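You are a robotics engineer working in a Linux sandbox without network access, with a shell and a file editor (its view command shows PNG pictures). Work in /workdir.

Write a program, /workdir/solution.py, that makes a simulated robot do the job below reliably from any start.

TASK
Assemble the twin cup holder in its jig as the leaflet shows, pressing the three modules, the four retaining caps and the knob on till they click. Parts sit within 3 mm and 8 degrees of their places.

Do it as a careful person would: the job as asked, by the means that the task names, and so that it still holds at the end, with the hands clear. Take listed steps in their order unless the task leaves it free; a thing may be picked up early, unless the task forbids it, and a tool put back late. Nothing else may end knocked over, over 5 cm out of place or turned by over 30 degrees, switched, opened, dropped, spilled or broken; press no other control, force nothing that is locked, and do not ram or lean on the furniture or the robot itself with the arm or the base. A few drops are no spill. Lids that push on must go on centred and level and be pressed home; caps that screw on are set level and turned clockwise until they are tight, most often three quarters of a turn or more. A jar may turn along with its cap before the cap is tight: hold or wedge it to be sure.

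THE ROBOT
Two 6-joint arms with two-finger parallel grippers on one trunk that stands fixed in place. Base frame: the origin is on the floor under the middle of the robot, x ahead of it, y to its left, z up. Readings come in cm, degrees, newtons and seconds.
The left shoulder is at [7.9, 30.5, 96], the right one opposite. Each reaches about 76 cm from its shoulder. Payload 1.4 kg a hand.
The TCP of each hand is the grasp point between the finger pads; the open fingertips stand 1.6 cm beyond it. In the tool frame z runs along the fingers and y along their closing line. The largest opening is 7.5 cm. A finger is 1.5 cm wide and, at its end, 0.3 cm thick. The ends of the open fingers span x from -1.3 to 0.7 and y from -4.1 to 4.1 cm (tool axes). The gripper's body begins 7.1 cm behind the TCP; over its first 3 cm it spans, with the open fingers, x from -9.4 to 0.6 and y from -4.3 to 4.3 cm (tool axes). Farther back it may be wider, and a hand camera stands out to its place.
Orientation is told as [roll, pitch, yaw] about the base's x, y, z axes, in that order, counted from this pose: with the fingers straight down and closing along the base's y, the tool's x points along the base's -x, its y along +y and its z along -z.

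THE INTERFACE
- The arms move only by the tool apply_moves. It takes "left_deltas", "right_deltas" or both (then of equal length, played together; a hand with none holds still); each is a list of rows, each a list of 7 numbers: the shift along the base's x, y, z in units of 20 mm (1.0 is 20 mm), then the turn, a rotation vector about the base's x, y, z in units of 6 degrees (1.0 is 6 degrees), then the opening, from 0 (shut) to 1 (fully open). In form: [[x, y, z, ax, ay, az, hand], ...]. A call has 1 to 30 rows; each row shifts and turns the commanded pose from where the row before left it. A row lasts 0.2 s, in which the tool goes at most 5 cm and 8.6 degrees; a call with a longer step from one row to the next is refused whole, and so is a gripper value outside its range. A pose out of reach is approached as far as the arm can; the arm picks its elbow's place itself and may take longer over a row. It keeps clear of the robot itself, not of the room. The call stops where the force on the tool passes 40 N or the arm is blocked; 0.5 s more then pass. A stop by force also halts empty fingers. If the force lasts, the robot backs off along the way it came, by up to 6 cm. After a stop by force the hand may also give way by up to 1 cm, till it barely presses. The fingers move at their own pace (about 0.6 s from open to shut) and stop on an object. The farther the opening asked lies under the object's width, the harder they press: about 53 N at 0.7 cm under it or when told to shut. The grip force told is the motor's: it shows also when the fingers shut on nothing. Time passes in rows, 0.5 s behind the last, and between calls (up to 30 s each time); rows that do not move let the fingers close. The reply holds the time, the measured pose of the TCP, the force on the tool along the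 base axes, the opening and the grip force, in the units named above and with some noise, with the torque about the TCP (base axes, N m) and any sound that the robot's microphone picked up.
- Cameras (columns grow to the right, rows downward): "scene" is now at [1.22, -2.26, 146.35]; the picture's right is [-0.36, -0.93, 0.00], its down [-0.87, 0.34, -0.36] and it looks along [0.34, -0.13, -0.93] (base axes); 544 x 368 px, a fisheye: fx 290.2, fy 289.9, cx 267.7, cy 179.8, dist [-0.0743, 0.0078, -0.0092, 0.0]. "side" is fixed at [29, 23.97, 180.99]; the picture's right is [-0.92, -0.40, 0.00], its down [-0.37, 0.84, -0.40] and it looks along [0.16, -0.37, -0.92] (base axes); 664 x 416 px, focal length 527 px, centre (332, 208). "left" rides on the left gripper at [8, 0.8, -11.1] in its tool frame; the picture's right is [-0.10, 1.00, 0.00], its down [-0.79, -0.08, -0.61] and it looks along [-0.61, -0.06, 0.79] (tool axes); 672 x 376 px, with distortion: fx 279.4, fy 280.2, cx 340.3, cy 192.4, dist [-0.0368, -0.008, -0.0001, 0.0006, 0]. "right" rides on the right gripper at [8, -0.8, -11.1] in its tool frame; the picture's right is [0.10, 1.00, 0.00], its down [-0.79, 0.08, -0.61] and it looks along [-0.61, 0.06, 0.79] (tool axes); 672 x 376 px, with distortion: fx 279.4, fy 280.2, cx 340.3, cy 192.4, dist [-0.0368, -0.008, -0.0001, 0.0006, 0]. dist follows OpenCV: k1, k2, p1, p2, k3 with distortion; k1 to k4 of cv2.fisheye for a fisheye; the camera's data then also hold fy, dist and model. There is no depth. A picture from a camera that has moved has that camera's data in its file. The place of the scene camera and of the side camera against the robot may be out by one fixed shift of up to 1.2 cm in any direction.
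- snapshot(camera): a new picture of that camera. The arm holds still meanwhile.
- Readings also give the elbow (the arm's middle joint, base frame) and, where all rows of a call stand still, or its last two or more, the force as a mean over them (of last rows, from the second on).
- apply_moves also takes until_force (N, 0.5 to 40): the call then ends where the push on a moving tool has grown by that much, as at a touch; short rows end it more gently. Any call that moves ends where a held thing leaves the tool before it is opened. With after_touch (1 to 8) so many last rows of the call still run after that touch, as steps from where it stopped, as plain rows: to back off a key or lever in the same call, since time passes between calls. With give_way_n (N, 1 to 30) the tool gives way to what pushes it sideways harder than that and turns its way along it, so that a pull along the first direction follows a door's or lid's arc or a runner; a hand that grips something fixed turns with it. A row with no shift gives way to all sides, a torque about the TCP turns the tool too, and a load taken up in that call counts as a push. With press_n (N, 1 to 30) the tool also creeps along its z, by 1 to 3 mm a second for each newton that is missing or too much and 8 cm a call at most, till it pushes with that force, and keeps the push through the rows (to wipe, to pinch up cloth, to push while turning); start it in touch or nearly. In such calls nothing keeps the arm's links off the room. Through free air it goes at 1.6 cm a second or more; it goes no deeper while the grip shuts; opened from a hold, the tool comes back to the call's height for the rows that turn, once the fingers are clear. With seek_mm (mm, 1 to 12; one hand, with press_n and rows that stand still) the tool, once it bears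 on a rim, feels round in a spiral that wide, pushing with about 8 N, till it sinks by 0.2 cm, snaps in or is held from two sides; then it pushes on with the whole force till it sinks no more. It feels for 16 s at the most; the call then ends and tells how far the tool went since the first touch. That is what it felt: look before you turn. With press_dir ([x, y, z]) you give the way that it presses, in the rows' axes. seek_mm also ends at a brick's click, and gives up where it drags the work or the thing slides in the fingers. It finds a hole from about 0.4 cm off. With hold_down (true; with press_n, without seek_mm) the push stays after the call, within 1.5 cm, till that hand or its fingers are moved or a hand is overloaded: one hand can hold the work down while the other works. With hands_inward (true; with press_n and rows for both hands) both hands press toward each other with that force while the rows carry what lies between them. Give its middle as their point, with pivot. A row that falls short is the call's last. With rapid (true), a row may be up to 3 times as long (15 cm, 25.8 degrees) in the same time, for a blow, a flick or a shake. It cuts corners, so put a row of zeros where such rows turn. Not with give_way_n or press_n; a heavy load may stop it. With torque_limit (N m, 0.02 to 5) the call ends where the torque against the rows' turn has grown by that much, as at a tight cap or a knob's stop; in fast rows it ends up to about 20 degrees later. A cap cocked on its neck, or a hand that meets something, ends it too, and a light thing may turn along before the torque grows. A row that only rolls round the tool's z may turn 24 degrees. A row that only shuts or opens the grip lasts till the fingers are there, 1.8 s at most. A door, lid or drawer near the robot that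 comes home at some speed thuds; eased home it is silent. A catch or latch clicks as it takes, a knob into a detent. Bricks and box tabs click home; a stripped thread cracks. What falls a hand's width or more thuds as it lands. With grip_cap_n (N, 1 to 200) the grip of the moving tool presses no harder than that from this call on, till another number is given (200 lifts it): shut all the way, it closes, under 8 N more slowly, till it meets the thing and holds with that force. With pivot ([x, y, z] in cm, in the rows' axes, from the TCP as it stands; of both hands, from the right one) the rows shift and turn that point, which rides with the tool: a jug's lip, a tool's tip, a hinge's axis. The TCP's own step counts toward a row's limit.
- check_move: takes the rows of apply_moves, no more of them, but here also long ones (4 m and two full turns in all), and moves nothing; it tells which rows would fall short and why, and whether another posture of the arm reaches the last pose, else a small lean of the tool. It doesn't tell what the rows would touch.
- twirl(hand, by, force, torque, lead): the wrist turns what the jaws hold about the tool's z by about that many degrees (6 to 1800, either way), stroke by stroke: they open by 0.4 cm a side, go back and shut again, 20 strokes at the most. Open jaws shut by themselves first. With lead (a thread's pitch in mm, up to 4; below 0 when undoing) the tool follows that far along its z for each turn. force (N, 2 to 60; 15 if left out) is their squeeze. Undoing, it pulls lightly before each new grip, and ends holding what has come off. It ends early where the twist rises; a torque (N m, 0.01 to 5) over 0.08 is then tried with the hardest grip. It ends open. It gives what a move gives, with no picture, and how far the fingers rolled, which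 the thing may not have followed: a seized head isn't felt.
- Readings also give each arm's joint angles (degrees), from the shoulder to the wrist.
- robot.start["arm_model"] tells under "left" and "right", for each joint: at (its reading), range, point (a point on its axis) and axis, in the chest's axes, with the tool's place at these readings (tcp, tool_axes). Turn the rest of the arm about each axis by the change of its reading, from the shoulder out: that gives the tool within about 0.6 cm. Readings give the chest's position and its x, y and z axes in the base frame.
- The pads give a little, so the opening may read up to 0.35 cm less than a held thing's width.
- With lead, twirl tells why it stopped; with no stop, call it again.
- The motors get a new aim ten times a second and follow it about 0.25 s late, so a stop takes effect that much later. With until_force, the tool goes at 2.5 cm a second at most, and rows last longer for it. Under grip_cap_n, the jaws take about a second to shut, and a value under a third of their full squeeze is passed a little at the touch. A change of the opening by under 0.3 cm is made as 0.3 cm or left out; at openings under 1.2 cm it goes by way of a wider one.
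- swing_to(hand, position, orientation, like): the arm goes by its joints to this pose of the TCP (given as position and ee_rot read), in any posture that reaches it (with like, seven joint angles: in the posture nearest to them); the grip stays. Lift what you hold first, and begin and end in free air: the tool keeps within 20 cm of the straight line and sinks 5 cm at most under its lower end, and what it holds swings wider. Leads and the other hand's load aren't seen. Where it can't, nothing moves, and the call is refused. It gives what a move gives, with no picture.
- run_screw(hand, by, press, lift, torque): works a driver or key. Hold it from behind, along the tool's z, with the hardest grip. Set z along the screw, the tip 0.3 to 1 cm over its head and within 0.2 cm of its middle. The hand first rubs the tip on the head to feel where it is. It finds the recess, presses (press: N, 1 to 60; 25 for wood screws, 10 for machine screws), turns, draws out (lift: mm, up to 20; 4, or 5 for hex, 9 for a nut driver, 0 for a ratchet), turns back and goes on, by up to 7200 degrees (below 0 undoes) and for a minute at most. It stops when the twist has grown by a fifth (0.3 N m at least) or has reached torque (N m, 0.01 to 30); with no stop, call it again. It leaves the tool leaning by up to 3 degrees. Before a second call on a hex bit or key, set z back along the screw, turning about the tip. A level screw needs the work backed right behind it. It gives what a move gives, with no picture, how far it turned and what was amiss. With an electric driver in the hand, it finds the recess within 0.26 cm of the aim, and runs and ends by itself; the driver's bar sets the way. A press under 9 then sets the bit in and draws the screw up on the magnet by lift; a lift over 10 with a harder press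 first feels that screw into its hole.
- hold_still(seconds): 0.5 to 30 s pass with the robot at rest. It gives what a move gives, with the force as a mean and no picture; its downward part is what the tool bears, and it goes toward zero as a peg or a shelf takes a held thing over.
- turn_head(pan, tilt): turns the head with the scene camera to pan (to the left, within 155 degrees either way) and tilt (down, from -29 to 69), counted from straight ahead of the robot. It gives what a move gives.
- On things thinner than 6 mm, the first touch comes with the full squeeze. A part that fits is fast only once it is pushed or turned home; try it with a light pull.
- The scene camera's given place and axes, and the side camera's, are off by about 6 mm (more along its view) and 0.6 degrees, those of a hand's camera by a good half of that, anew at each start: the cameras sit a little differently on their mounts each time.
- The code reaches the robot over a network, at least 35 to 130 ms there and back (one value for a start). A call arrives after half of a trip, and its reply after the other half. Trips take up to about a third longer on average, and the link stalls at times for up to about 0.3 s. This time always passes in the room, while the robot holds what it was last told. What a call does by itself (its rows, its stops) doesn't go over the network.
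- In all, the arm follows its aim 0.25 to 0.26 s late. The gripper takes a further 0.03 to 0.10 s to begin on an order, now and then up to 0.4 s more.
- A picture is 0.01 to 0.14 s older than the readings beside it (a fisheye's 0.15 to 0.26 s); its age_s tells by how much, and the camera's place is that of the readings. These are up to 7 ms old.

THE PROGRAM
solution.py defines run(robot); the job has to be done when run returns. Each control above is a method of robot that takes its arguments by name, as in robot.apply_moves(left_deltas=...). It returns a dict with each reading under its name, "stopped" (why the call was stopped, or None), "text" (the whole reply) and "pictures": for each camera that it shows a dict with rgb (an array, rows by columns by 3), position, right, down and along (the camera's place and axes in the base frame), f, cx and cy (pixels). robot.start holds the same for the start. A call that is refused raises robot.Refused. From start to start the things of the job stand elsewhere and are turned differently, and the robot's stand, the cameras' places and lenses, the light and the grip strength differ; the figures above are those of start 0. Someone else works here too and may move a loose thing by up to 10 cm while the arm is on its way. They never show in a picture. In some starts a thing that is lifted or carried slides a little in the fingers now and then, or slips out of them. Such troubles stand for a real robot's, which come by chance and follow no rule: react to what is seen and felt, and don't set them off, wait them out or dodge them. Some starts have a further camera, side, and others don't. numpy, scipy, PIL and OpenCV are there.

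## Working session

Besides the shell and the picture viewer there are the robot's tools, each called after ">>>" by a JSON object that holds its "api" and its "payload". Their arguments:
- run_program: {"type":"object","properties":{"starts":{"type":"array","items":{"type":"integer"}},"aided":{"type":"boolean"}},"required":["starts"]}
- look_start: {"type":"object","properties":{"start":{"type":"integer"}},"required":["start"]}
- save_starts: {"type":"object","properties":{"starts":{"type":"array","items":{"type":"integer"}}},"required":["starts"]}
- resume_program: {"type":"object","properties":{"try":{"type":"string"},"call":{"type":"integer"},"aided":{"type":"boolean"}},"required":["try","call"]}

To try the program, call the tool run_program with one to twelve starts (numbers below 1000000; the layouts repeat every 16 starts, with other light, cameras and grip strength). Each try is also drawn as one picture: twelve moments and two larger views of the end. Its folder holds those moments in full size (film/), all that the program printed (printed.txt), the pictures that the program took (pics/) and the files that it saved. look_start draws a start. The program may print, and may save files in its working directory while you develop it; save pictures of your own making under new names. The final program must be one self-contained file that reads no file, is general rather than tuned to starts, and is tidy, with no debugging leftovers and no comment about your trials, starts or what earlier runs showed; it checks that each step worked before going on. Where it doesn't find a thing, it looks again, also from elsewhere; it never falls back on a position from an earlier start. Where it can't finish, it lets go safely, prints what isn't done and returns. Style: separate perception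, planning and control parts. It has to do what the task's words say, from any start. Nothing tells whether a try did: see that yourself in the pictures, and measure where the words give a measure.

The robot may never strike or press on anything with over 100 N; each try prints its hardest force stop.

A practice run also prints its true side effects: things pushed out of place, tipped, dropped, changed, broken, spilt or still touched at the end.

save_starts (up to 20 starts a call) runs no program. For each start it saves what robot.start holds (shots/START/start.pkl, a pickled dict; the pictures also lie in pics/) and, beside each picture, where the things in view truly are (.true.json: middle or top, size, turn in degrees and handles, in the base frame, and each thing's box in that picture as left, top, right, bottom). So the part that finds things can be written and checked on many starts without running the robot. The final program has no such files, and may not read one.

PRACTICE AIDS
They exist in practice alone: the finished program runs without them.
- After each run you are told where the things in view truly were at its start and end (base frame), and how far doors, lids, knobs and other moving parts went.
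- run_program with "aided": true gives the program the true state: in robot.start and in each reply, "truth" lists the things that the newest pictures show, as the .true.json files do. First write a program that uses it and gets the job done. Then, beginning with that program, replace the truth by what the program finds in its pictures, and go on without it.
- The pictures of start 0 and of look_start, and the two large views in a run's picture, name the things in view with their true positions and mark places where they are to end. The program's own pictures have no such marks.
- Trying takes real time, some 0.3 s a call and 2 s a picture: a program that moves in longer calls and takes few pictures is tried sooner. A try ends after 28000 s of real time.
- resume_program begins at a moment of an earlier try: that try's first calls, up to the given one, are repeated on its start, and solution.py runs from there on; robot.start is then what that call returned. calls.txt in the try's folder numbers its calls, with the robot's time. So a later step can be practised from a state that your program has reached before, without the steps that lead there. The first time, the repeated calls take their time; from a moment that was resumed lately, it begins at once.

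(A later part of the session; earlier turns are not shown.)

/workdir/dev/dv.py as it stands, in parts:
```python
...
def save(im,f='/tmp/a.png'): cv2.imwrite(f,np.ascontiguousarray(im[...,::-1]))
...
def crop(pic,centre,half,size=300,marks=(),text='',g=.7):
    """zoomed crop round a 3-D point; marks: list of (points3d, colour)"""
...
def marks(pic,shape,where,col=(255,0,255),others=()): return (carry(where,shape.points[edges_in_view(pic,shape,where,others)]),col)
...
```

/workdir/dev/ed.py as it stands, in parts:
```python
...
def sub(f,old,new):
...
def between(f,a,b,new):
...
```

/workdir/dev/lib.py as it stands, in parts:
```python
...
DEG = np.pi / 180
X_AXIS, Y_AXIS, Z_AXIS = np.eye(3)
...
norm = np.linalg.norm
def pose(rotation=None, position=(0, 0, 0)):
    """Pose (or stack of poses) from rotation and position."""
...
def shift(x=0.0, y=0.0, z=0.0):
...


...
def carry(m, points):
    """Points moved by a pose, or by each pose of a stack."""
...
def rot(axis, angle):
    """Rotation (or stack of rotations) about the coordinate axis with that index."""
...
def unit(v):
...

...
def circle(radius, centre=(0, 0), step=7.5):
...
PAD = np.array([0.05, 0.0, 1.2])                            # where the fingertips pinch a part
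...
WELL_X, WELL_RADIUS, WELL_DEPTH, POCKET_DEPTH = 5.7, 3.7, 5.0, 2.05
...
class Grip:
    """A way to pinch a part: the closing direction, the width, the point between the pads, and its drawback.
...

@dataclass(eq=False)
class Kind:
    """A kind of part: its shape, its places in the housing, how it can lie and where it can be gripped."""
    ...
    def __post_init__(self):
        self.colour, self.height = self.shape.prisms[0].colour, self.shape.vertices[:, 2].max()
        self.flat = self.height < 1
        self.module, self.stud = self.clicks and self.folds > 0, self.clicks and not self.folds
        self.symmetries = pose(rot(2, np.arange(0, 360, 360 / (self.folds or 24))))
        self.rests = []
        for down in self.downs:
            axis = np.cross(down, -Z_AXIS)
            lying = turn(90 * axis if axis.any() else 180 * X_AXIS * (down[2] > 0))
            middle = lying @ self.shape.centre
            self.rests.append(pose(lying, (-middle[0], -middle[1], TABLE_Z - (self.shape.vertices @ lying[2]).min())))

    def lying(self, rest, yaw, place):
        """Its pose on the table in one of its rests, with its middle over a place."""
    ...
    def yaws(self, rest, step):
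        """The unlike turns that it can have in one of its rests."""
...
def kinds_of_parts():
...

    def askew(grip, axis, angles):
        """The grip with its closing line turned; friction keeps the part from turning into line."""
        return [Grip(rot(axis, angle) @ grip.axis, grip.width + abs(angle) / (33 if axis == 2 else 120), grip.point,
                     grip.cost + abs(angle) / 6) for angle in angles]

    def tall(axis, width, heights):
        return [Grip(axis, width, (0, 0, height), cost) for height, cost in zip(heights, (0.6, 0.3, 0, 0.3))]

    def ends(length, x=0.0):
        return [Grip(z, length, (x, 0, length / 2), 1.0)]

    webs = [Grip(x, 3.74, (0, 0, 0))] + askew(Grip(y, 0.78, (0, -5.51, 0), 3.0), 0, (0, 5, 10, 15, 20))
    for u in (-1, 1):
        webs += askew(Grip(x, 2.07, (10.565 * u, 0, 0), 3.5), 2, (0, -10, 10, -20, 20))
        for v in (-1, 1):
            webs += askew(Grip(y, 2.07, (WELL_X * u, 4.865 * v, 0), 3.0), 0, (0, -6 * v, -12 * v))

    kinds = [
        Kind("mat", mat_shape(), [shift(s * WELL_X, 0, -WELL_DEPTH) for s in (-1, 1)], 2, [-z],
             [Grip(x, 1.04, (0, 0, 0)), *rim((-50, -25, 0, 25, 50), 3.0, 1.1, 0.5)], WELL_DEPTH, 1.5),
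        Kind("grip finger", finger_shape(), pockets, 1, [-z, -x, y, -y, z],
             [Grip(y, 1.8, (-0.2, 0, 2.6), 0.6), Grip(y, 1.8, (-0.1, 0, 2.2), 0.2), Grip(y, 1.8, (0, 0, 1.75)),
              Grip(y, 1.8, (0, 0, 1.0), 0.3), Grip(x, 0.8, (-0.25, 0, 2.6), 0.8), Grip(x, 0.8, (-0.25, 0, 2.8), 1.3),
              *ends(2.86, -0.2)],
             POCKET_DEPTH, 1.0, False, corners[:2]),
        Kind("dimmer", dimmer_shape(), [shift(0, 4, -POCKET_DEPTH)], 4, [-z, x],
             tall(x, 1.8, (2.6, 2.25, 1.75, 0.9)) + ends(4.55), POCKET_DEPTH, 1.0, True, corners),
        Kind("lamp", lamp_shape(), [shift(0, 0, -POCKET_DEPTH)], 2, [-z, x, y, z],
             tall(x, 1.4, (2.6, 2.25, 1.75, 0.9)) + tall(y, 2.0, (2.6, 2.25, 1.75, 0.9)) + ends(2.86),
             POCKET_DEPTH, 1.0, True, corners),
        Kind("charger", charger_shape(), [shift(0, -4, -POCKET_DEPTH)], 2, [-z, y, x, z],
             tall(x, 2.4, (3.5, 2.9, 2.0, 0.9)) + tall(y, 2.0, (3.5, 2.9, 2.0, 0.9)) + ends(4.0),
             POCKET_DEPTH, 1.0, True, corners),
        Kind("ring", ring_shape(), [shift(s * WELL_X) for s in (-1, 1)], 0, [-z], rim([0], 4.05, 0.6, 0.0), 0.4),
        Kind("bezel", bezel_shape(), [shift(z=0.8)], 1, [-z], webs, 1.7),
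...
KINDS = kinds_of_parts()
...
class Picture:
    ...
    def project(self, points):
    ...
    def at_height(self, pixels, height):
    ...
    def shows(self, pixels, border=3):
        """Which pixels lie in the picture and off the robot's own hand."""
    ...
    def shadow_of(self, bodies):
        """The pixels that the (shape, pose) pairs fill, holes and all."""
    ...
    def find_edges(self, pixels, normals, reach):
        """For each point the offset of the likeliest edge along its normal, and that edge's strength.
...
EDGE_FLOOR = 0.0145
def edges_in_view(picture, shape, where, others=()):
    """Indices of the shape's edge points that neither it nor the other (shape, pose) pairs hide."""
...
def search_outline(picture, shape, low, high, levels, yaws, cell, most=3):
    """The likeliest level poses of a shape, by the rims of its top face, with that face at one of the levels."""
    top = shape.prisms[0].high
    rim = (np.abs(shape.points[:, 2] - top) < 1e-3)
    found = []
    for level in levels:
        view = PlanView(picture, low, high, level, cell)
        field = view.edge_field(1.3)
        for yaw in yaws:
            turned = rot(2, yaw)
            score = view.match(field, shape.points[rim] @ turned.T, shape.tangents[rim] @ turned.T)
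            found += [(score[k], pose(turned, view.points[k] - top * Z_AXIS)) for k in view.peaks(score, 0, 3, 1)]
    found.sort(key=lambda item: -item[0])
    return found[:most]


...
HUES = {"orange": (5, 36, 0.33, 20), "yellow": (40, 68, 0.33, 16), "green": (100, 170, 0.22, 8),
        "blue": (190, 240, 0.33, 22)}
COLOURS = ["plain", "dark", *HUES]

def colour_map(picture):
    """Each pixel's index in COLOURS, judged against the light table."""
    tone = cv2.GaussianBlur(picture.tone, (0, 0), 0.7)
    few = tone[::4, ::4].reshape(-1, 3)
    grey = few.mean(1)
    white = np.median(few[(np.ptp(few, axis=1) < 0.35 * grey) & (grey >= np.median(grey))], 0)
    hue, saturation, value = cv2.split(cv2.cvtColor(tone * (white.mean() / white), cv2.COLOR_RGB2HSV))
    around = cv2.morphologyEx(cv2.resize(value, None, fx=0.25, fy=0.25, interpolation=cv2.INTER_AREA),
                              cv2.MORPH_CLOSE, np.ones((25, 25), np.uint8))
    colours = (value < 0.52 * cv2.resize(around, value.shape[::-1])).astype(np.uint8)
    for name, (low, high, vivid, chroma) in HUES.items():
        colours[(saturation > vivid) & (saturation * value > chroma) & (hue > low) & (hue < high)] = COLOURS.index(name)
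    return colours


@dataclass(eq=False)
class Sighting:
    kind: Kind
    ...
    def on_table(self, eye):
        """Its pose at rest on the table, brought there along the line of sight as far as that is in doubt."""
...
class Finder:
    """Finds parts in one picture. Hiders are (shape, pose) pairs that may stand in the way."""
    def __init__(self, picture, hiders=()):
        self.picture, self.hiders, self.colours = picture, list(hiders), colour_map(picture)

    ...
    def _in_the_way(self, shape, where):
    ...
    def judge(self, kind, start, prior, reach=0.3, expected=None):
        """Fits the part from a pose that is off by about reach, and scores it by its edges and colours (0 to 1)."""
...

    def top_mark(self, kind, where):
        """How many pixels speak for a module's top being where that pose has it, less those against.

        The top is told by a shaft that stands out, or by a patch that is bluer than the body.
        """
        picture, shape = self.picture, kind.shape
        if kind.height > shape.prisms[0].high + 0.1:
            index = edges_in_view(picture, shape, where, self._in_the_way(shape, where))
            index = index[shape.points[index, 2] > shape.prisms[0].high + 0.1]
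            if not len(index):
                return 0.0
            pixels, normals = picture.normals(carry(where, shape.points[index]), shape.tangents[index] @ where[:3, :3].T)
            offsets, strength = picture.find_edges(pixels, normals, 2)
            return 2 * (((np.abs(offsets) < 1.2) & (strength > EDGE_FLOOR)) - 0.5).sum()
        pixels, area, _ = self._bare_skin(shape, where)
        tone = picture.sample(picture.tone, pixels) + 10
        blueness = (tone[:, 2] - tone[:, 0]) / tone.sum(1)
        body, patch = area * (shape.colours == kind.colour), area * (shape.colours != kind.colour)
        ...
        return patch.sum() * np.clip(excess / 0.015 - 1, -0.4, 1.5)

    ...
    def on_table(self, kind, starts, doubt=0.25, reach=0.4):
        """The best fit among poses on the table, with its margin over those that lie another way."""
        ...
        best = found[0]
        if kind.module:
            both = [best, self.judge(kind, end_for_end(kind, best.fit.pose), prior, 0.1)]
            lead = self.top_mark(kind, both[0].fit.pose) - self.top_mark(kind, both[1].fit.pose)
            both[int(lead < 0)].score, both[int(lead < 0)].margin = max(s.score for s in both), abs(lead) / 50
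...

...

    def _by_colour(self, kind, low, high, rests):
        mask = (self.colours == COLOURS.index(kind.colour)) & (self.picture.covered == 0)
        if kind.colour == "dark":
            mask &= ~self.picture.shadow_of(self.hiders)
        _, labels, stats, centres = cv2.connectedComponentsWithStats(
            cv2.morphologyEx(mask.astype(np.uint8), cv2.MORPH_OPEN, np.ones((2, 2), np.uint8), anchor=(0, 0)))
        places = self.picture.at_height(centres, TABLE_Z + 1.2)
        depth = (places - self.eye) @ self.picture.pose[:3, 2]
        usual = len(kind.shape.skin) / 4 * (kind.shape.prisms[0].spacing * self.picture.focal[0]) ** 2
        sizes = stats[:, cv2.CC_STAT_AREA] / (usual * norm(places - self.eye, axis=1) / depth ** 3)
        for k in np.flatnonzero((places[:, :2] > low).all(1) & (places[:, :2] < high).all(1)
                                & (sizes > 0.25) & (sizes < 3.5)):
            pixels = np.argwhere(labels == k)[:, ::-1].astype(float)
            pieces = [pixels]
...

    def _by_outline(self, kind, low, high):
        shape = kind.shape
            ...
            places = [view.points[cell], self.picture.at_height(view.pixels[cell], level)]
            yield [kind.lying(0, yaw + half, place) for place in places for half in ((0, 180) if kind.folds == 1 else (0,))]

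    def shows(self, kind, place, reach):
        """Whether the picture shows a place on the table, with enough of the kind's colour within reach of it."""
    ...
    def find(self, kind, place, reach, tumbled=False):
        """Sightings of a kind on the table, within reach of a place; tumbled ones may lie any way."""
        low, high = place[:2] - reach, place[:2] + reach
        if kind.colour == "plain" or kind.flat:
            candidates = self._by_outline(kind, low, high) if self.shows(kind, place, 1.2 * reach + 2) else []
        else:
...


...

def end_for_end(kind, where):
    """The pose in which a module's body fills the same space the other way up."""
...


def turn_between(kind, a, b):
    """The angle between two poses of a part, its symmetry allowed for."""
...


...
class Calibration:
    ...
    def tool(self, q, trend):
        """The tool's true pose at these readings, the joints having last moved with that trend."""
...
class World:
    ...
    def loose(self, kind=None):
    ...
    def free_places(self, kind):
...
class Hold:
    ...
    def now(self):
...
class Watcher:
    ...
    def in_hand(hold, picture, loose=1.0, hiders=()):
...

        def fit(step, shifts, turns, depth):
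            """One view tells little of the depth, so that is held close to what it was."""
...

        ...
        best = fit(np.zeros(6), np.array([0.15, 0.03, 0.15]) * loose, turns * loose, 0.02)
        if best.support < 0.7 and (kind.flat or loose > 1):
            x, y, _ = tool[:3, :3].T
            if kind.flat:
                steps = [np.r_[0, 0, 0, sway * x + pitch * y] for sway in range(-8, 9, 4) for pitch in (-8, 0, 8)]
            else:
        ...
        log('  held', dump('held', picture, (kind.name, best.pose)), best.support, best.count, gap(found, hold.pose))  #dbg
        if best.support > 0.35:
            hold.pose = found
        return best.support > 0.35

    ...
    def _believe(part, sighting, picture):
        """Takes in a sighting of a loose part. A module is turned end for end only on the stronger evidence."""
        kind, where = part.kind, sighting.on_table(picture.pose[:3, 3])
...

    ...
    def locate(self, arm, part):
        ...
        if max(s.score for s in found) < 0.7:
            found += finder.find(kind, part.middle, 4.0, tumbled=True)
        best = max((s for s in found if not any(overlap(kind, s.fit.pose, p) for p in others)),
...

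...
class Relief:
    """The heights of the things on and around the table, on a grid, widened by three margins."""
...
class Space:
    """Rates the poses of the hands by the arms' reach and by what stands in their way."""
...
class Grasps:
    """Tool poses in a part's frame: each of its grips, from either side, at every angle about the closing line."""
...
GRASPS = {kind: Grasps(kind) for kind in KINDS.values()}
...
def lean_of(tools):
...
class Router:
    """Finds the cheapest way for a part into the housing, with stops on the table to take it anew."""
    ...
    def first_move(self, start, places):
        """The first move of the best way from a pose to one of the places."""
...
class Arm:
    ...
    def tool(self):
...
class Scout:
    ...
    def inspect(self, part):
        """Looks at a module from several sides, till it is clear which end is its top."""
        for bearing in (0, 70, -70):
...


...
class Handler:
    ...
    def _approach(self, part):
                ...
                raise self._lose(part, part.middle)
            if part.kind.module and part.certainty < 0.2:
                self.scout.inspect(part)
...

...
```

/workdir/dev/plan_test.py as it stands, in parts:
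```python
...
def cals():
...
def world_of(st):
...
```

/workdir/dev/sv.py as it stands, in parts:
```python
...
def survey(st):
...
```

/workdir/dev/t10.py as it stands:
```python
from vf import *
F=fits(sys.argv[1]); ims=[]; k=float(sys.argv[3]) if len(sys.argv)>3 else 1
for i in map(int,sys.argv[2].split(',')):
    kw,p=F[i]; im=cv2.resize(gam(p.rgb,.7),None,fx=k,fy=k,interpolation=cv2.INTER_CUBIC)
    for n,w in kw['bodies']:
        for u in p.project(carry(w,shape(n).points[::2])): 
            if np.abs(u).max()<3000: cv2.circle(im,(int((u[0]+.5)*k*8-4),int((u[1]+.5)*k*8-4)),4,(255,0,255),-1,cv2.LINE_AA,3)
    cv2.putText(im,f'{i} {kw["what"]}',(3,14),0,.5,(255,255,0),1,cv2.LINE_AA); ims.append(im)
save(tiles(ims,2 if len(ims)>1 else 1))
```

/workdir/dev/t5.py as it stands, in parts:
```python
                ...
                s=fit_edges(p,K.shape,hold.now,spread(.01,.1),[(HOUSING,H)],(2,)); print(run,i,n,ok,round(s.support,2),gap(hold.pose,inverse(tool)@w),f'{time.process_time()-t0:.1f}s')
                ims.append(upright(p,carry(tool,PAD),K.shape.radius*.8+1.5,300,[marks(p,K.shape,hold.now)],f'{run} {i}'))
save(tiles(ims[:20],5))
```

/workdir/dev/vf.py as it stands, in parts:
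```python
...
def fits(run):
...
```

View /tmp/a.png

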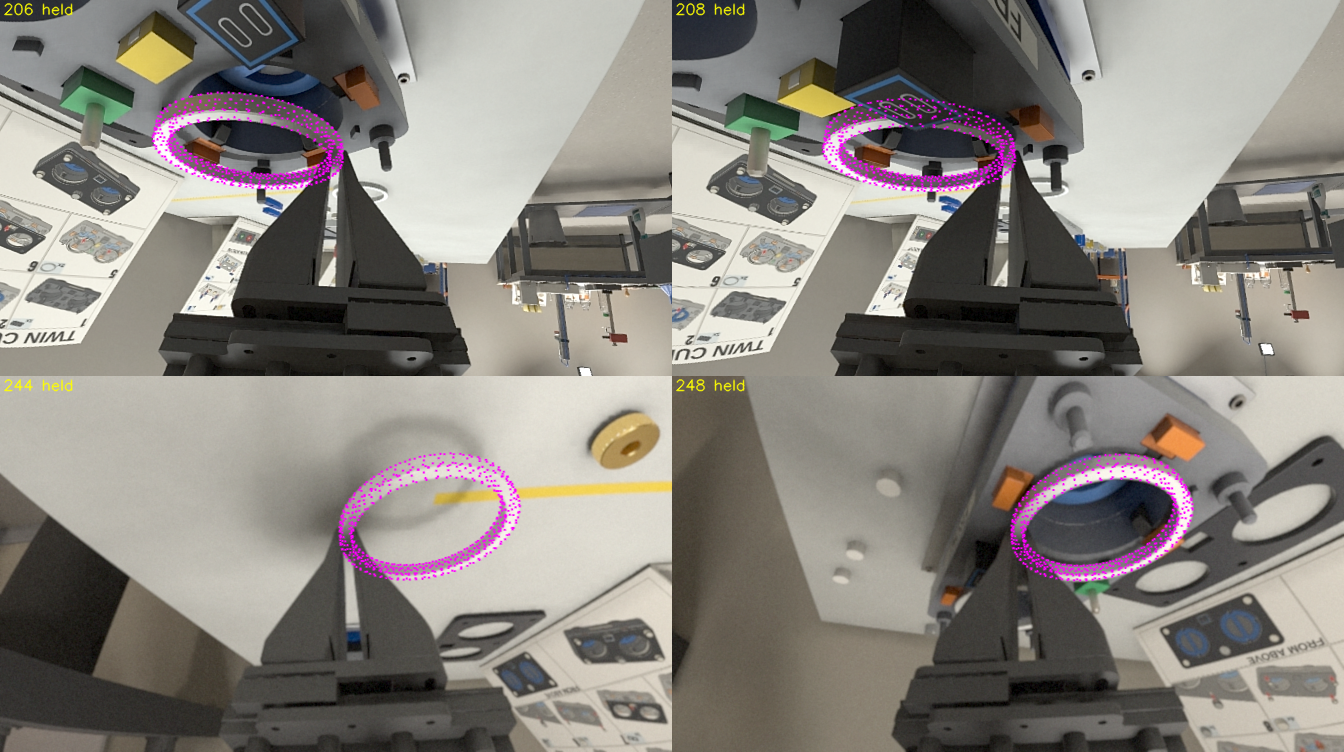

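```bash
cd /workdir/dev && cat > st.py <<'E'
"""python st.py RUN..: insertion attempts that needed more than the first touch"""
import sys,glob,re,collections
C=collections.defaultdict(collections.Counter)
for run in sys.argv[1:]:
  for d in sorted(glob.glob(f'/workdir/runs/{run}_*')):
    cur=[]
    for l in open(d+'/out.txt'):
        w=l.split()
        if len(w)<2: continue
        if w[1] in('hover','touch','stir','seen','bias','peck'): cur.append((w[1],' '.join(w[2:])))
        if w[1]=='ATTEMPT':
            k=w[2]; n=sum(c[0] in('stir','peck') for c in cur); C[k][(n,w[-2][0],w[-1][0])]+=1
            if (n or w[-1]!='True') and '-v' in sys.argv and not (k=='ring' and 'start2' in d): print(d[-10:],w[0],k,*[c[0][0]+c[1] for c in cur],w[-2:])
            cur=[]
for k,c in C.items(): print(k,dict(c))
E
python3 st.py 019 -v | cut -c1-190
```

```text
019_start0 994 charger h[-.01 -.11 .23] t[-.05 .02 -.25] s[-.02 -.01 -.65] s[.05 -.01 -1.43] ['True', 'True']
019_start0 1044 ring h[.09 .05 .35] t[-.04 .04 -.21] s[-.02 .03 -.26] s[.01 -.01 -.27] s[-.05 -.03 -.35] ['False', 'True']
019_start0 1080 ring h[-.04 -.13 .47] t[-.13 -.05 -.17] s[-.10 -.06 -.16] s[-.05 -.13 -.16] s[-.02 .08 -.36] ['False', 'True']
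019_start0 1162 cap h[.05 -.02 .23] t[-.05 -.10 -.24] s[-.05 -.16 -.66] s[.02 .02 -.75] ['True', 'True']
019_start0 1247 cap h[.08 .14 .41] t[-.01 .03 -.28] s[.08 .03 -.71] s[.01 .04 -.75] ['True', 'True']
019_start0 1294 cap h[.05 -.00 .13] t[-.02 -.06 -.26] s[.01 -.05 -.78] s[.07 -.05 -.76] ['True', 'True']
019_start0 1352 knob h[.06 .03 .20] t[.04 -.03 -.02] s[.03 -.02 -.02] s[-.03 .03 -.01] s[-.02 -.04 -.03] ['False', 'False']
019_start0 1370 knob h[.11 .02 .21] t[.01 -.10 -.18] s[.01 -.04 -.17] s[-.01 -.03 -.17] s[-.12 .00 -.03] ['False', 'False']
019_start0 1382 knob h[.14 .07 .25] t[.08 -.01 -.17] s[.17 -.04 -.77] s[.04 .08 -.71] ['True', 'True']
19_start10 412 grip h[-1.00 1.00] [-.12 -.27 .57] t[-.41 -.28 -.31] b2.30 [.11 .22 -.38] s[-.10 -.04 -.16] ['False', 'False']
19_start10 511 grip h[-1.00 1.00] [-.08 -.37 .66] t[-.32 -.33 -.31] b2.30 [.17 .18 -.35] s[-.14 -.16 -.03] ['False', 'False']
19_start10 656 dimmer h[-.09 .01 .21] t[.04 .06 -.20] s[-.01 .11 -.66] s[-.04 .01 -.79] ['True', 'True']
19_start10 883 charger h[.06 -.16 .32] t[-.02 -.04 -.12] s[-.02 -.02 -.08] s[.04 .00 -.06] s[.10 -.05 -.01] ['False', 'False']
19_start10 1004 ring h[.07 .04 .11] t[-.01 -.01 -.16] s[-.11 .02 -.37] s[-.07 .08 -.34] ['True', 'True']
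19_start10 1039 ring h[-.11 -.02 .38] t[.00 .03 -.18] s[-.01 -.06 -.22] s[-.03 -.06 -.21] s[.02 .09 -.31] ['False', 'True']
19_start10 1130 bezel h[.14 .03 .22] t[.19 -.13 -.23] s[.23 -.10 -.20] s[.18 -.11 -.19] s[.19 -.05 .02] ['False', 'False']
19_start10 1190 cap h[.03 .06 .29] t[.02 -.10 -.20] s[.02 -.07 -.24] s[-.07 .03 -.67] s[.02 .05 -.81] ['True', 'True']
19_start10 1280 cap h[.14 -.03 .27] t[-.17 -.04 -.20] s[-.08 -.02 -.25] s[-.07 .01 -.79] s[.01 .05 -.71] ['True', 'True']
19_start10 1355 cap h[-.17 -.07 .38] t[-.03 .00 -.23] s[-.04 -.02 -.26] s[-.00 -.05 -.28] s[.07 -.28 -.09] ['False', 'False']
19_start10 1370 cap h[-.10 .03 .29] t[.01 .12 -.30] s[-.05 .11 -.84] s[-.00 -.03 -.74] ['True', 'True']
019_start2 129 mat h[-.11 -.13 .25] t[-.07 -.11 -.09] s[-.07 -.17 -.05] s[-.09 -.12 -.07] s[-.21 -.09 .04] ['False', 'False']
019_start2 146 mat h[-.02 -.12 .21] t[-.03 -.14 -.07] s[-.08 -.18 -.02] s[-.04 -.20 .03] s[-.06 -.14 .12] ['False', 'False']
019_start2 702 dimmer h[.05 .04 .11] t[.06 .01 -.18] s[.14 .08 -.21] s[.14 .14 -.18] s[.17 .23 .10] ['False', 'False']
019_start2 725 dimmer h[-.09 -.00 .07] t[-.10 -.03 -.10] s[-.12 .02 -.09] s[-.10 .05 -.12] s[.02 .14 .18] ['False', 'False']
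019_start2 947 charger h[.02 -.06 .20] t[.03 .01 -.27] s[.07 -.02 -.60] s[.08 -.01 -.79] ['True', 'True']
019_start2 1352 bezel h[-.17 -.26 .19] t[-.48 -.62 -1.41] s[-.99 -1.03 -3.96] ['True', 'False']
019_start2 1372 bezel h[-.05 -.13 -.06] t[-.31 -.53 -1.07] s[-.68 -.97 -3.09] ['True', 'False']
019_start2 1391 bezel h[-.00 -.12 .21] t[-.55 -.76 -1.44] s[-1.00 -1.15 -3.97] ['True', 'False']
019_start2 1410 bezel h[-.44 -.53 -1.53] t[-.62 -.72 -1.80] s[-.63 -.71 -1.89] ['True', 'False']
019_start4 389 grip h[-1.00 -1.00] [-.25 -.45 .23] t[-.19 -.33 -.21] b2.30 [-.09 -.18 -.35] b3.30 [-.03 -.08 -.39] b4.30 [.08 .05 -.41] s[.23 .38 -.02] ['False', 'False']
019_start6 469 grip h[-1.00 1.00] [-.13 -.35 .58] t[-.37 -.30 -.07] b2.30 [1.18 .93 -.01] s[-1.23 .80 .13] ['False', 'False']
019_start6 761 dimmer h[-.01 .04 .06] t[-.09 -.03 -.14] s[-.05 -.09 -.16] s[-.09 -.10 -.69] s[.05 -.01 -.81] ['True', 'True']
019_start6 1095 ring h[.04 .06 .47] t[-.06 .06 .07] s[-.11 .11 .03] s[-.15 .29 -.01] s[-.13 .18 -.03] ['False', 'False']
019_start6 1173 bezel h[.09 -.30 .30] t[.18 -.34 .06] s[.18 -.33 .12] s[.14 -.35 .09] s[.19 -.28 .16] ['False', 'False']
019_start6 1196 bezel h[.04 -.06 .23] t[.10 -.10 .08] s[.15 -.02 .08] s[.12 -.00 .09] s[.07 .02 .20] ['False', 'False']
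019_start6 1220 bezel h[.04 -.15 .28] t[.04 -.21 .14] s[.05 -.11 .15] s[.05 -.12 .18] s[.06 .01 .10] ['False', 'False']
019_start6 1245 bezel h[-.00 -.18 .15] t[.03 -.34 -.08] s[.01 -.35 -.04] s[-.01 -.39 -.06] s[.00 -.32 -.01] ['False', 'False']
019_start6 1269 bezel h[.01 -.17 .16] t[-.01 -.35 -.06] s[-.01 -.36 -.05] s[-.05 -.38 -.06] s[-.03 -.30 -.01] ['False', 'False']
019_start6 1293 bezel h[.04 -.19 .13] t[.08 -.33 -.10] s[-.02 -.34 -.06] s[.06 -.31 -.09] s[.09 -.25 -.01] ['False', 'False']
019_start6 1372 bezel h[2.45 2.66 .76] t[2.75 3.23 -.82] s[2.69 3.13 -1.04] ['True', 'False']
019_start6 1403 bezel h[2.79 2.36 .21] t[3.18 2.48 -.72] s[2.88 2.97 -1.22] ['True', 'False']
019_start6 1434 bezel h[2.86 2.25 .07] t[3.29 2.45 -.86] s[2.87 2.94 -1.41] ['True', 'False']
019_start6 1465 bezel h[2.72 2.25 .12] t[3.06 2.44 -.59] s[3.07 2.98 -1.37] ['True', 'False']
019_start9 221 mat h[.05 -.19 .38] t[.00 -.21 .08] s[-.06 -.28 .12] s[-.06 -.28 .10] s[.00 -.23 .06] ['False', 'False']
019_start9 646 dimmer h[.06 .01 .20] t[-.04 .07 -.22] s[-.04 .01 -.75] s[.04 -.01 -.83] ['True', 'True']
019_start9 737 lamp h[-.01 .16 .25] t[-.11 .18 -.12] s[-.13 .15 -.15] s[-.16 .20 -.13] s[.02 .23 .00] ['False', 'False']
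019_start9 920 ring h[.09 -.07 .54] t[-.08 -.15 -.15] s[-.02 -.18 -.12] s[.02 -.24 -.16] s[.05 -.06 -.28] ['False', 'True']
019_start9 962 ring h[-.03 .10 .16] t[-.10 .05 -.17] s[-.15 .07 -.25] s[-.06 .11 -.25] s[.10 -.06 -.33] ['False', 'True']
019_start9 1004 bezel h[.06 -.25 .09] t[.10 -.29 -.34] s[-.00 -.21 -.93] s[.03 .01 -1.22] ['True', 'True']
mat {(0, 'T', 'T'): 12, (2, 'F', 'F'): 3}
grip {(0, 'T', 'T'): 36, (0, 'F', 'F'): 4}
dimmer {(0, 'T', 'T'): 3, (1, 'T', 'T'): 2, (2, 'F', 'F'): 2, (2, 'T', 'T'): 1}
lamp {(0, 'T', 'T'): 6, (2, 'F', 'F'): 1}
charger {(1, 'T', 'T'): 2, (2, 'F', 'F'): 1, (0, 'T', 'T'): 3}
ring {(2, 'F', 'T'): 5, (1, 'T', 'T'): 1, (2, 'F', 'F'): 10, (0, 'T', 'T'): 4}
bezel {(0, 'T', 'T'): 3, (2, 'F', 'F'): 7, (0, 'T', 'F'): 8, (1, 'T', 'T'): 1}
cap {(1, 'T', 'T'): 4, (0, 'T', 'T'): 4, (2, 'T', 'T'): 2, (2, 'F', 'F'): 1}
knob {(2, 'F', 'F'): 2, (1, 'T', 'T'): 1, (0, 'T', 'T'): 1}
```

```bash
cd /workdir/dev && cat ed.py
cat > t11.py <<'E'
from plan_test import *
import lib
K=KINDS['bezel']
base=[g for g in K.grips if abs(g.axis[2])>1e-6 or min(abs(g.axis[0]),abs(g.axis[1]))<1e-6]
x=X_AXIS
corner=[Grip(rot(2,a)@x,4.0,(5.7*u,0,0)+rot(2,a)@x*5.85,4.0) for u,a in ((1,45),(1,-45),(-1,135),(-1,-135))]
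for name,gr in (('plain',base),('corner',base+corner)):
    K.grips=gr; GRASPS[K]=Grasps(K); print(name)
    for st in range(16):
        w=world_of(st); C=cals()
        for k in list(KINDS.values())[:6]:
            for p in w.loose(k): p.place=w.free_places(k)[0]; p.pose=w.housing@k.places[p.place]
        p=w.loose(K)[0]; m=Router(K,Space(Relief(w,p),C),w).first_move(p.pose,[0]); t=p.pose@m.grasp
        print(f' {st}:{m.hand[0]} c{min(m.cost,99):.0f} l{lean_of(t):.0f}>{lean_of(m.goal@m.grasp):.0f} ({carry(m.grasp,PAD)[0]:.0f},{carry(m.grasp,PAD)[1]:.0f}) a{np.arcsin(abs(m.grasp[2,1]))/DEG:.0f} {"stop" if m.place is None else ""}',end=' |')
    print()
E
python3 t11.py
```

```text
import glob
def path(f): return glob.glob('/workdir/dev/src/'+f+'*')[0]
def sub(f,old,new):
    s=open(path(f)).read()
    if old not in s: print('MISSING',f,old[:70]); return
    open(path(f),'w').write(s.replace(old,new,1))
def between(f,a,b,new):
    s=open(path(f)).read()
    try: i=s.index(a); j=s.index(b,i) if b else len(s)
    except ValueError: print('MISSING',f,a[:50],b and b[:40]); return
    open(path(f),'w').write(s[:i]+new+s[j:])
plain
 0:r c12 l12>12 (6,-5) a12  | 1:r c13 l19>19 (6,-5) a12  | 2:r c23 l48>48 (0,-6) a20 stop | 3:r c99 l15>15 (0,0) a0  | 4:r c14 l40>40 (-6,5) a0 stop | 5:r c21 l32>32 (0,-6) a20 stop | 6:r c11 l6>6 (6,-5) a6  | 7:r c20 l42>42 (0,-6) a15 stop | 8:r c13 l19>19 (6,-5) a12  | 9:r c12 l13>13 (6,-5) a12  | 10:r c13 l13>13 (6,-5) a12  | 11:r c99 l15>15 (0,0) a0  | 12:r c12 l13>13 (6,-5) a12  | 13:r c12 l30>30 (11,0) a0  | 14:r c17 l50>50 (11,0) a0 stop | 15:r c12 l13>13 (6,-5) a12  |
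corner
 0:r c12 l12>12 (6,-5) a12  | 1:r c13 l19>19 (6,-5) a12  | 2:r c23 l47>47 (0,-6) a15 stop | 3:r c16 l50>50 (10,4) a0 stop | 4:r c14 l40>40 (-6,5) a0 stop | 5:r c21 l32>32 (0,-6) a20 stop | 6:r c11 l6>6 (6,-5) a6  | 7:r c19 l42>42 (0,-6) a15 stop | 8:r c13 l19>19 (6,-5) a12  | 9:r c12 l13>13 (6,-5) a12  | 10:r c13 l13>13 (6,-5) a12  | 11:r c99 l15>15 (0,0) a0  | 12:r c12 l13>13 (6,-5) a12  | 13:r c12 l30>30 (11,0) a0  | 14:r c17 l50>50 (11,0) a0 stop | 15:r c12 l13>13 (6,-5) a12  |
```

```bash
cd /workdir/dev && for s in 0 9 10; do awk '/plan bezel/{f=1} f&&/ held | slipped | placed | locate /{printf "%s|", $0} /DONE bezel/{f=0; print ""}' /workdir/runs/019_start$s/out.txt | tr -s ' ' | cut -c1-700; done; grep -h " held " /workdir/runs/019_start{0,4,9,10}/out.txt | awk '{print int($4*10)}' | sort | uniq -c | tr '\n' ' '
```

```text
1090 locate bezel #229 .65 .10 .12 [.62 -.09 .07 -.19 -.34 .20]|1103 slipped .65 .68|1103 held #230 .65 409 [-.09 .12 .13 .36 -.63 1.37]|1108 slipped .64 .65|1108 held #232 .64 407 [.01 -.01 -.01 -.04 -.00 -.04]|1121 held #234 .79 394 [-.04 .09 .04 -.19 -.52 .30]|1125 placed #236 .38 .71 444 [-.13 -.07 -.18 -.65 .22 .21]|
972 locate bezel #210 A .66 .10 .07 [.09 .17 .01 .23 -.37 .22]|982 slipped .66 .68|982 held #211 .66 432 [.04 .12 .03 -.88 -.61 .39]|987 slipped .69 .70|987 held #213 .69 431 [-.03 .10 .03 -.36 -.51 .51]|1004 slipped .51 .69|1004 held #215 .69 414 [.01 .05 -.33 -3.84 -.39 -.39]|1009 placed #217 .37 .75 377 [.05 -.07 -.35 .11 .14 .16]|
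1049 locate bezel #216 A .28 1.00 .10 [.19 .29 -.24 .48 -.58 .93]|1061 locate bezel #219 A .44 1.00 .08 [-.11 -.03 -.09 -.23 -.33 .15]|1072 locate bezel #222 A .43 1.00 .10 [-.07 .03 -.09 -.26 -.34 .33]|1083 locate bezel #225 A .39 1.00 .11 [-.11 -.02 -.11 -.26 -.29 .13]|1094 locate bezel #228 A .61 .12 .08 [-.17 -.03 -.07 .12 -.23 .22]|1104 slipped .70 .72|1104 held #229 .70 416 [.06 .04 .09 -.18 -.08 -.00]|1109 slipped .68 .67|1109 held #231 .68 415 [.02 -.01 .03 -.23 -.21 -.08]|1130 held #233 .70 412 [-.01 .03 -.12 -.65 .71 .27]|1132 slipped .68 .67|1132 held #235 .68 415 [.01 -.01 .00 -.01 -.04 -.07]|1144 slipped .68 .69|1144 held #237 .68 403 [-.00 .01 -.00 -.16 -.04 -.08]|1149 placed #
      2 0      21 10       5 3      14 4      32 5      87 6      82 7      61 8      44 9 
```

```bash
cd /workdir/dev && cp -r src src_019 && cat > e1.py <<'E'
from ed import *
# ---- parts
between('30','    def askew(grip, axis, angles):','    def tall(','''    def askew(grip, angles):
        """The grip with its closing line tilted about x, which lets the hand lean across a web."""
        return [Grip(rot(0, angle) @ grip.axis, grip.width, grip.point, grip.cost + abs(angle) / 6) for angle in angles]

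''')
between('30','    webs = [Grip(x, 3.74','    kinds = [','''    webs = [Grip(x, 3.74, (0, 0, 0)), *askew(Grip(y, 0.78, (0, -5.51, 0), 4.0), (0, 5, 10, 15, 20))]
    for u in (-1, 1):
        webs.append(Grip(x, 2.07, (10.565 * u, 0, 0), 3.5))
        for v in (-1, 1):
            webs += askew(Grip(y, 2.15, (WELL_X * u, 4.865 * v, 0), 3.0), (0, -6 * v, -12 * v))

''')
sub('30','''    def ends(length, x=0.0):
        return [Grip(z, length, (x, 0, length / 2), 1.0)]''','''    def ends(length, x=0.0, cost=1.0):
        return [Grip(z, length, (x, 0, length / 2), cost)]''')
sub('30','+ ends(4.55), POCKET','+ ends(4.55, cost=6.0), POCKET')
sub('30','''        self.symmetries = pose(''','''        self.two_faced = self.module or self.name == "bezel"     # it looks much the same the other way round
        self.symmetries = pose(''')
# ---- finding
between('47','def colour_map(picture):','@dataclass(eq=False)\nclass Sighting','''def colour_map(picture):
    """Each pixel's index in COLOURS and its brightness, both judged against the light table."""
    tone = cv2.GaussianBlur(picture.tone, (0, 0), 0.7)
    few = tone[::4, ::4].reshape(-1, 3)
    grey = few.mean(1)
    white = np.median(few[(np.ptp(few, axis=1) < 0.35 * grey) & (grey >= np.median(grey))], 0)
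    hue, saturation, value = cv2.split(cv2.cvtColor(tone * (white.mean() / white), cv2.COLOR_RGB2HSV))
    around = cv2.morphologyEx(cv2.resize(value, None, fx=0.25, fy=0.25, interpolation=cv2.INTER_AREA),
                              cv2.MORPH_CLOSE, np.ones((25, 25), np.uint8))
    brightness = value / np.maximum(cv2.resize(around, value.shape[::-1]), 0.8 * white.mean())
    colours = (brightness < 0.52).astype(np.uint8)
    for name, (low, high, vivid, chroma) in HUES.items():
        colours[(saturation > vivid) & (saturation * value > chroma) & (hue > low) & (hue < high)] = COLOURS.index(name)
    return colours, brightness


''')
sub('47','''        self.picture, self.hiders, self.colours = picture, list(hiders), colour_map(picture)''','''        self.picture, self.hiders = picture, list(hiders)
        self.colours, self.brightness = colour_map(picture)''')
between('47','    def top_mark(','        pixels, area, _ = self._bare_skin','''    def mark(self, kind, where):
        """How many pixels speak for a two-faced part lying that way round, less those against.

        That is told by the bezel's window, by a shaft that stands out, or by a patch that is bluer than the body.
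        """
        picture, shape = self.picture, kind.shape
        x, y, z = np.abs(shape.points.T)
        telling = (x < 1.5) & (y < 5.4) & (z > 0.7) if kind.flat else z > shape.prisms[0].high + 0.1
        if telling.any():
            index = edges_in_view(picture, shape, where, self._in_the_way(shape, where))
            index = index[telling[index]]
            if not len(index):
                return 0.0
            pixels, normals = picture.normals(carry(where, shape.points[index]), shape.tangents[index] @ where[:3, :3].T)
            offsets, strength = picture.find_edges(pixels, normals, 2)
            return 2 * (((np.abs(offsets) < 1.2) & (strength > EDGE_FLOOR)) - 0.5).sum()
''')
sub('47','''        if kind.module:
            both = [best, self.judge(kind, end_for_end(kind, best.fit.pose), prior, 0.1)]
            lead = self.top_mark(kind, both[0].fit.pose) - self.top_mark(kind, both[1].fit.pose)''','''        if kind.two_faced:
            both = [best, self.judge(kind, other_way(kind, best.fit.pose), prior, 0.1)]
            lead = self.mark(kind, both[0].fit.pose) - self.mark(kind, both[1].fit.pose)''')
between('47','def end_for_end(','def turn_between','''def other_way(kind, where):
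    """The pose in which the body of a two-faced part fills the same space the other way round."""
    if kind.flat:
        return where @ pose(rot(2, 180))
    axis = int(abs(where[2, 1]) > abs(where[2, 0]))
    return where @ shift(z=kind.shape.prisms[0].high) @ pose(rot(axis, 180))


''')
between('47','    def _by_colour(','        places = self.picture.at_height(centres','''    def _by_colour(self, kind, low, high, rests):
        masks = [self.colours == COLOURS.index(kind.colour)]
        if kind.colour == "dark":
            # The blue frame is a part of its blob, and its shadow may be nearly as dark as the part itself.
            blue, free = self.colours == COLOURS.index("blue"), ~self.picture.shadow_of(self.hiders)
            masks = [((self.brightness < limit) | blue) & free for limit in (0.52, 0.33)]
        for mask in masks:
            yield from self._blobs(kind, mask & (self.picture.covered == 0), low, high, rests)

    def _blobs(self, kind, mask, low, high, rests):
        _, labels, stats, centres = cv2.connectedComponentsWithStats(
            cv2.morphologyEx(mask.astype(np.uint8), cv2.MORPH_OPEN, np.ones((2, 2), np.uint8), anchor=(0, 0)))
''')
sub('47','def _by_outline(self, kind, low, high):','def _by_outline(self, kind, low, high, rests):')
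sub('47','''            yield [kind.lying(0, yaw + half, place) for place in places for half in ((0, 180) if kind.folds == 1 else (0,))]''',
'''            yield [kind.lying(0, yaw, place) for place in places] + [
                kind.lying(rest, turned, np.mean(places, 0)) for rest in rests[1:] for turned in kind.yaws(rest, 30)]''')
between('47','        if kind.colour == "plain" or kind.flat:\n            candidates','        found = []\n        for sighting in sorted','''        rests = range(len(kind.rests) if tumbled else 1 + kind.module)
        if kind.colour == "plain" or kind.flat:
            candidates = self._by_outline(kind, low, high, rests) if self.shows(kind, place, 1.2 * reach + 2) else []
        else:
            candidates = self._by_colour(kind, low, high, rests)
''')
# ---- watch
sub('57','''        if kind.module:
            opposed = where[:3, 2] @ part.pose[:3, 2] < -0.5''','''        if kind.two_faced:
            axis = 1 if kind.flat else 2
            opposed = where[:3, axis] @ part.pose[:3, axis] < -0.5''')
sub('57','end_for_end(kind, where)','other_way(kind, where)')
sub('57','A module is turned end for end only on the stronger evidence.','A two-faced part is turned round only on the stronger evidence.')
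sub('57','''            found += finder.find(kind, part.middle, 4.0, tumbled=True)''','''            found.append(finder.on_table(kind, [shift(*offset) @ part.pose for offset in circle(0.8, step=45)]))
            found += finder.find(kind, part.middle, 4.0, tumbled=True)''')
sub('57','''        if best.support < 0.7 and (kind.flat or loose > 1):
            x, y, _ = tool[:3, :3].T
            if kind.flat:
                steps = [np.r_[0, 0, 0, sway * x + pitch * y] for sway in range(-8, 9, 4) for pitch in (-8, 0, 8)]''',
'''        if best.support < (0.6 if kind.name == "bezel" else 0.7) and (kind.flat or loose > 1):
            y = tool[:3, 1]
            if kind.flat:
                x, sways = unit(np.cross(y, hold.now[:3, 2])), np.arange(-1, 1.1, 0.2) * 20 if loose > 1 else (-4, 0, 4)
                steps = [np.r_[0, 0, 0, sway * x + pitch * y] for sway in sways for pitch in (-7, 0, 7)]''')
sub('57','''        if best.support > 0.35:
            hold.pose = found
        return best.support > 0.35''','''        shown = best.support > (0.45 if kind.flat else 0.35)
        if shown:
            hold.pose = found
        return shown''')
sub('85','if part.kind.module and part.certainty < 0.2:','if part.kind.two_faced and part.certainty < 0.2:')
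sub('72','Looks at a module from several sides, till it is clear which end is its top.','Looks at a two-faced part from several sides, till it is clear which way round it lies.')
E
python3 e1.py; cat build.py; python3 build.py debug >/dev/null; cat sv.py
```

```text
import sys,glob,re
src=''.join(open(f).read() for f in sorted(glob.glob('/workdir/dev/src/*.py')))
src=src.replace("import itertools\n","import itertools\nimport sys; sys.path.insert(0,'/workdir/dev'); from dbg import log, dump  #dbg\n",1)
open('/workdir/dev/lib.py','w').write(src)
if len(sys.argv)>1:
    if sys.argv[1]=='final': src=''.join(l for l in src.splitlines(True) if '#dbg' not in l); extra=''
    elif sys.argv[1]=='debug': extra='\n'+open('/workdir/dev/exp_debug.py').read()
    else: extra='\n'+open(f'/workdir/dev/{sys.argv[1]}.py').read()
    open('/workdir/solution.py','w').write(src.rstrip('\n')+'\n'+extra)
from dv import *
import lib
D=pickle.load(open('d016.pkl','rb')); LAY=pickle.load(open('lay.pkl','rb'))
def pic(v):
    p=Picture(v['pic'],v['pose']); p.cover_hand(v['tool'],v['width']); return p
def survey(st):
    H,V,T=D[st]; w=World(H); S=Survey(w)
    for v in V:
        if v['tag']=='survey':
            p=pic(v); S.add(p,p.at_height(p.middle-(0,34),TABLE_Z))
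    Ht=LAY[st][0]; T=[(kind_of(t['name']),carry(H@inverse(Ht),t['centre'])*[1,1,0]+[0,0,t['centre'][2]]) for t in T]
    return w,S,T
if __name__=='__main__':
    for st in map(int,sys.argv[1].split(',')):
        w,S,T=survey(st); print('start',st)
        for K in (KINDS[kind_of(k)] for k in sys.argv[2].split(',')) if len(sys.argv)>2 else sorted(KINDS.values(),key=lambda k:-k.shape.radius):
            t0=time.process_time(); C=S.candidates(K); dt=time.process_time()-t0; out=[]
            for s in C[:len(K.places)+2]:
                e=min([norm(s.middle[:2]-c[:2]) for n,c in T if n==K.name],default=99); ov=any(overlap(K,s.fit.pose,p) for p in w.parts)
                out.append(f'{s.score:.2f}'+('x' if ov else '')+(f'[{e:.1f}]' if e<2.5 else '(%.0f,%.0f)'%tuple(carry(inverse(w.housing),s.middle)[:2])))
                if w.missing(K) and not ov and s.score>.4: w.parts.append(Part(K,settled(K,s.fit.pose)))
            print(f' {K.name[:6]} {dt:.1f}s',*out,'MISSING' if w.missing(K) else '',end=' |')
        print()
```

```bash
cd /workdir/dev && cat > t9.py <<'E'
from vf import *
import glob
for d in sorted(glob.glob('/workdir/runs/019_*')):
    F=fits(d.split('/')[-1]); out=[]
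    for i,(kw,p) in enumerate(F):
        n,w=kw['bodies'][0]
        if n in('charger','bezel') and kw['what']=='locate':
            f=Finder(p,[]); K=KINDS[n]
            S=f.find(K,carry(w,K.shape.centre),3.)+f.find(K,carry(w,K.shape.centre),4.,True)*(n=='charger')
            if not S: out.append(f'{n[0]}{i}:none'); continue
            s=max(S,key=lambda s:s.score)
            out.append(f"{n[0]}{i}:{s.score:.2f} m{s.margin:.1f} d{norm(s.middle-carry(w,K.shape.centre)):.1f} t{turn_between(K,s.fit.pose,w):.0f}")
    print(d[-10:],*out,sep=' | ')
E
python3 t9.py; python3 sv.py 0,1,2,3,4,5,6,7 charger,bezel | tr '\n' ' ' | cut -c1-1500
```

```text
019_start0 | c174:0.85 m2.3 d0.0 t0 | c176:0.80 m17.3 d0.0 t0 | c178:0.76 m9.3 d0.3 t2 | c195:0.81 m10.1 d0.5 t120 | c196:0.90 m4.1 d0.0 t0 | c197:0.74 m9.5 d0.0 t0 | b229:0.69 m1.8 d0.0 t0
19_start10 | c170:0.69 m1.1 d0.3 t5 | c172:0.85 m20.3 d0.0 t0 | c175:0.51 m10.5 d0.7 t90 | b216:0.56 m1.6 d0.2 t1 | b219:0.63 m1.5 d0.0 t0 | b222:0.65 m1.5 d0.0 t0 | b225:0.63 m1.4 d0.0 t0 | b228:0.61 m1.6 d0.0 t0
019_start2 | c184:0.73 m13.9 d0.0 t0 | c185:0.89 m0.0 d0.0 t180 | c188:0.59 m11.0 d0.0 t0 | b259:0.60 m0.8 d0.2 t0 | b260:0.55 m1.1 d0.3 t0 | b263:0.74 m1.0 d0.0 t0 | b264:0.73 m1.4 d0.0 t0 | b289:none
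019_start4 | c166:0.35 m0.0 d0.4 t173 | c168:0.79 m20.7 d0.0 t0 | c171:0.59 m1.5 d3.0 t120 | c173:0.58 m1.5 d2.9 t120 | c175:0.61 m1.6 d2.7 t120
019_start6 | c175:0.78 m7.3 d0.0 t0 | c177:0.83 m19.8 d0.0 t0 | c180:none | b219:0.59 m1.9 d0.0 t0 | b220:0.37 m1.0 d0.0 t0 | b221:0.40 m0.6 d0.4 t1 | b247:0.37 m0.8 d0.2 t2 | b250:0.46 m1.0 d0.4 t1
019_start9 | c172:0.36 m3.2 d2.2 t90 | c174:0.86 m18.4 d0.0 t0 | c177:0.83 m8.8 d0.0 t0 | b210:0.66 m1.4 d0.0 t0
start 0  charge 2.8s 0.87[1.0] 0.27(5,10) 0.24(14,-1)  | bezel 12.1s 0.88[1.2] 0.54x(6,11) 0.42x(-6,11)  | start 1  charge 1.8s 0.83[0.8]  | bezel 11.1s 0.85[1.8] 0.45x(5,9) 0.37x(-7,11)  | start 2  charge 1.5s 0.92[0.9]  | bezel 9.8s 0.85[0.9] 0.43x(4,24) 0.40x(4,13)  | start 3  charge 2.5s 0.87[1.9]  | bezel 9.5s 0.78[1.8] 0.45x(5,9) 0.30x(-6,9)  | start 4  charge 1.7s 0.83[2.2] 0.25(15,16)  | bezel 10.7s 0.84[1.5] 0.43x(-3,12) 0.32x(8,9)  | start 5  charge 2.0s 0.85[0.8]  | bezel 10.2s 0.88[1.0] 0.40x(6,13) 0.28x(-5,12)  | start 6  charge 2.1s 0.92[0.8]  | bezel 11.7s 0.85[0.9] 0.43x(7,9) 0.35x(-5,11)  | start 7  charge 0.2s MISSING | bezel 18.3s 0.32(-4,25) MISSING | 
```

```bash
cd /workdir/dev && cat > t9.py <<'E'
from vf import *
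from sv import survey
pal=np.array([[200,200,200],[60,60,60],[255,128,0],[255,255,0],[0,255,0],[0,0,255]],np.uint8)
ims=[]
def col(f):
    c=pal[f.colours]; c[(f.brightness<.33)&(f.colours==1)]=0; return c
for run,i in (('019_start0',195),('019_start10',175),('019_start4',171),('019_start6',180),('019_start9',172)):
    kw,p=fits(run)[i]; f=Finder(p,[]); K=KINDS['charger']; w=kw['bodies'][0][1]; c=carry(w,K.shape.centre)
    S=f.find(K,c,3.)+f.find(K,c,4.,True); M=[marks(p,K.shape,w)]
    if S: M.append(marks(p,K.shape,max(S,key=lambda s:s.score).fit.pose,(0,255,0)))
    a=crop(p,c,5,260,M,f'{run} {i}'); p.rgb=col(f); ims.append(np.vstack([a,crop(p,c,5,260,g=1)]))
w,S,T=survey(7); top=np.hstack(ims)
c=[t for n,t in T if n=='charger'][0]; f=min((f for f,s in S.views),key=lambda f:norm(f.picture.project(c)-f.picture.middle))
bot=np.hstack([f.picture.rgb,col(f)])[:,:1300]
save(np.vstack([top,bot]))
E
python3 t9.py
```

```text
(no output)
```

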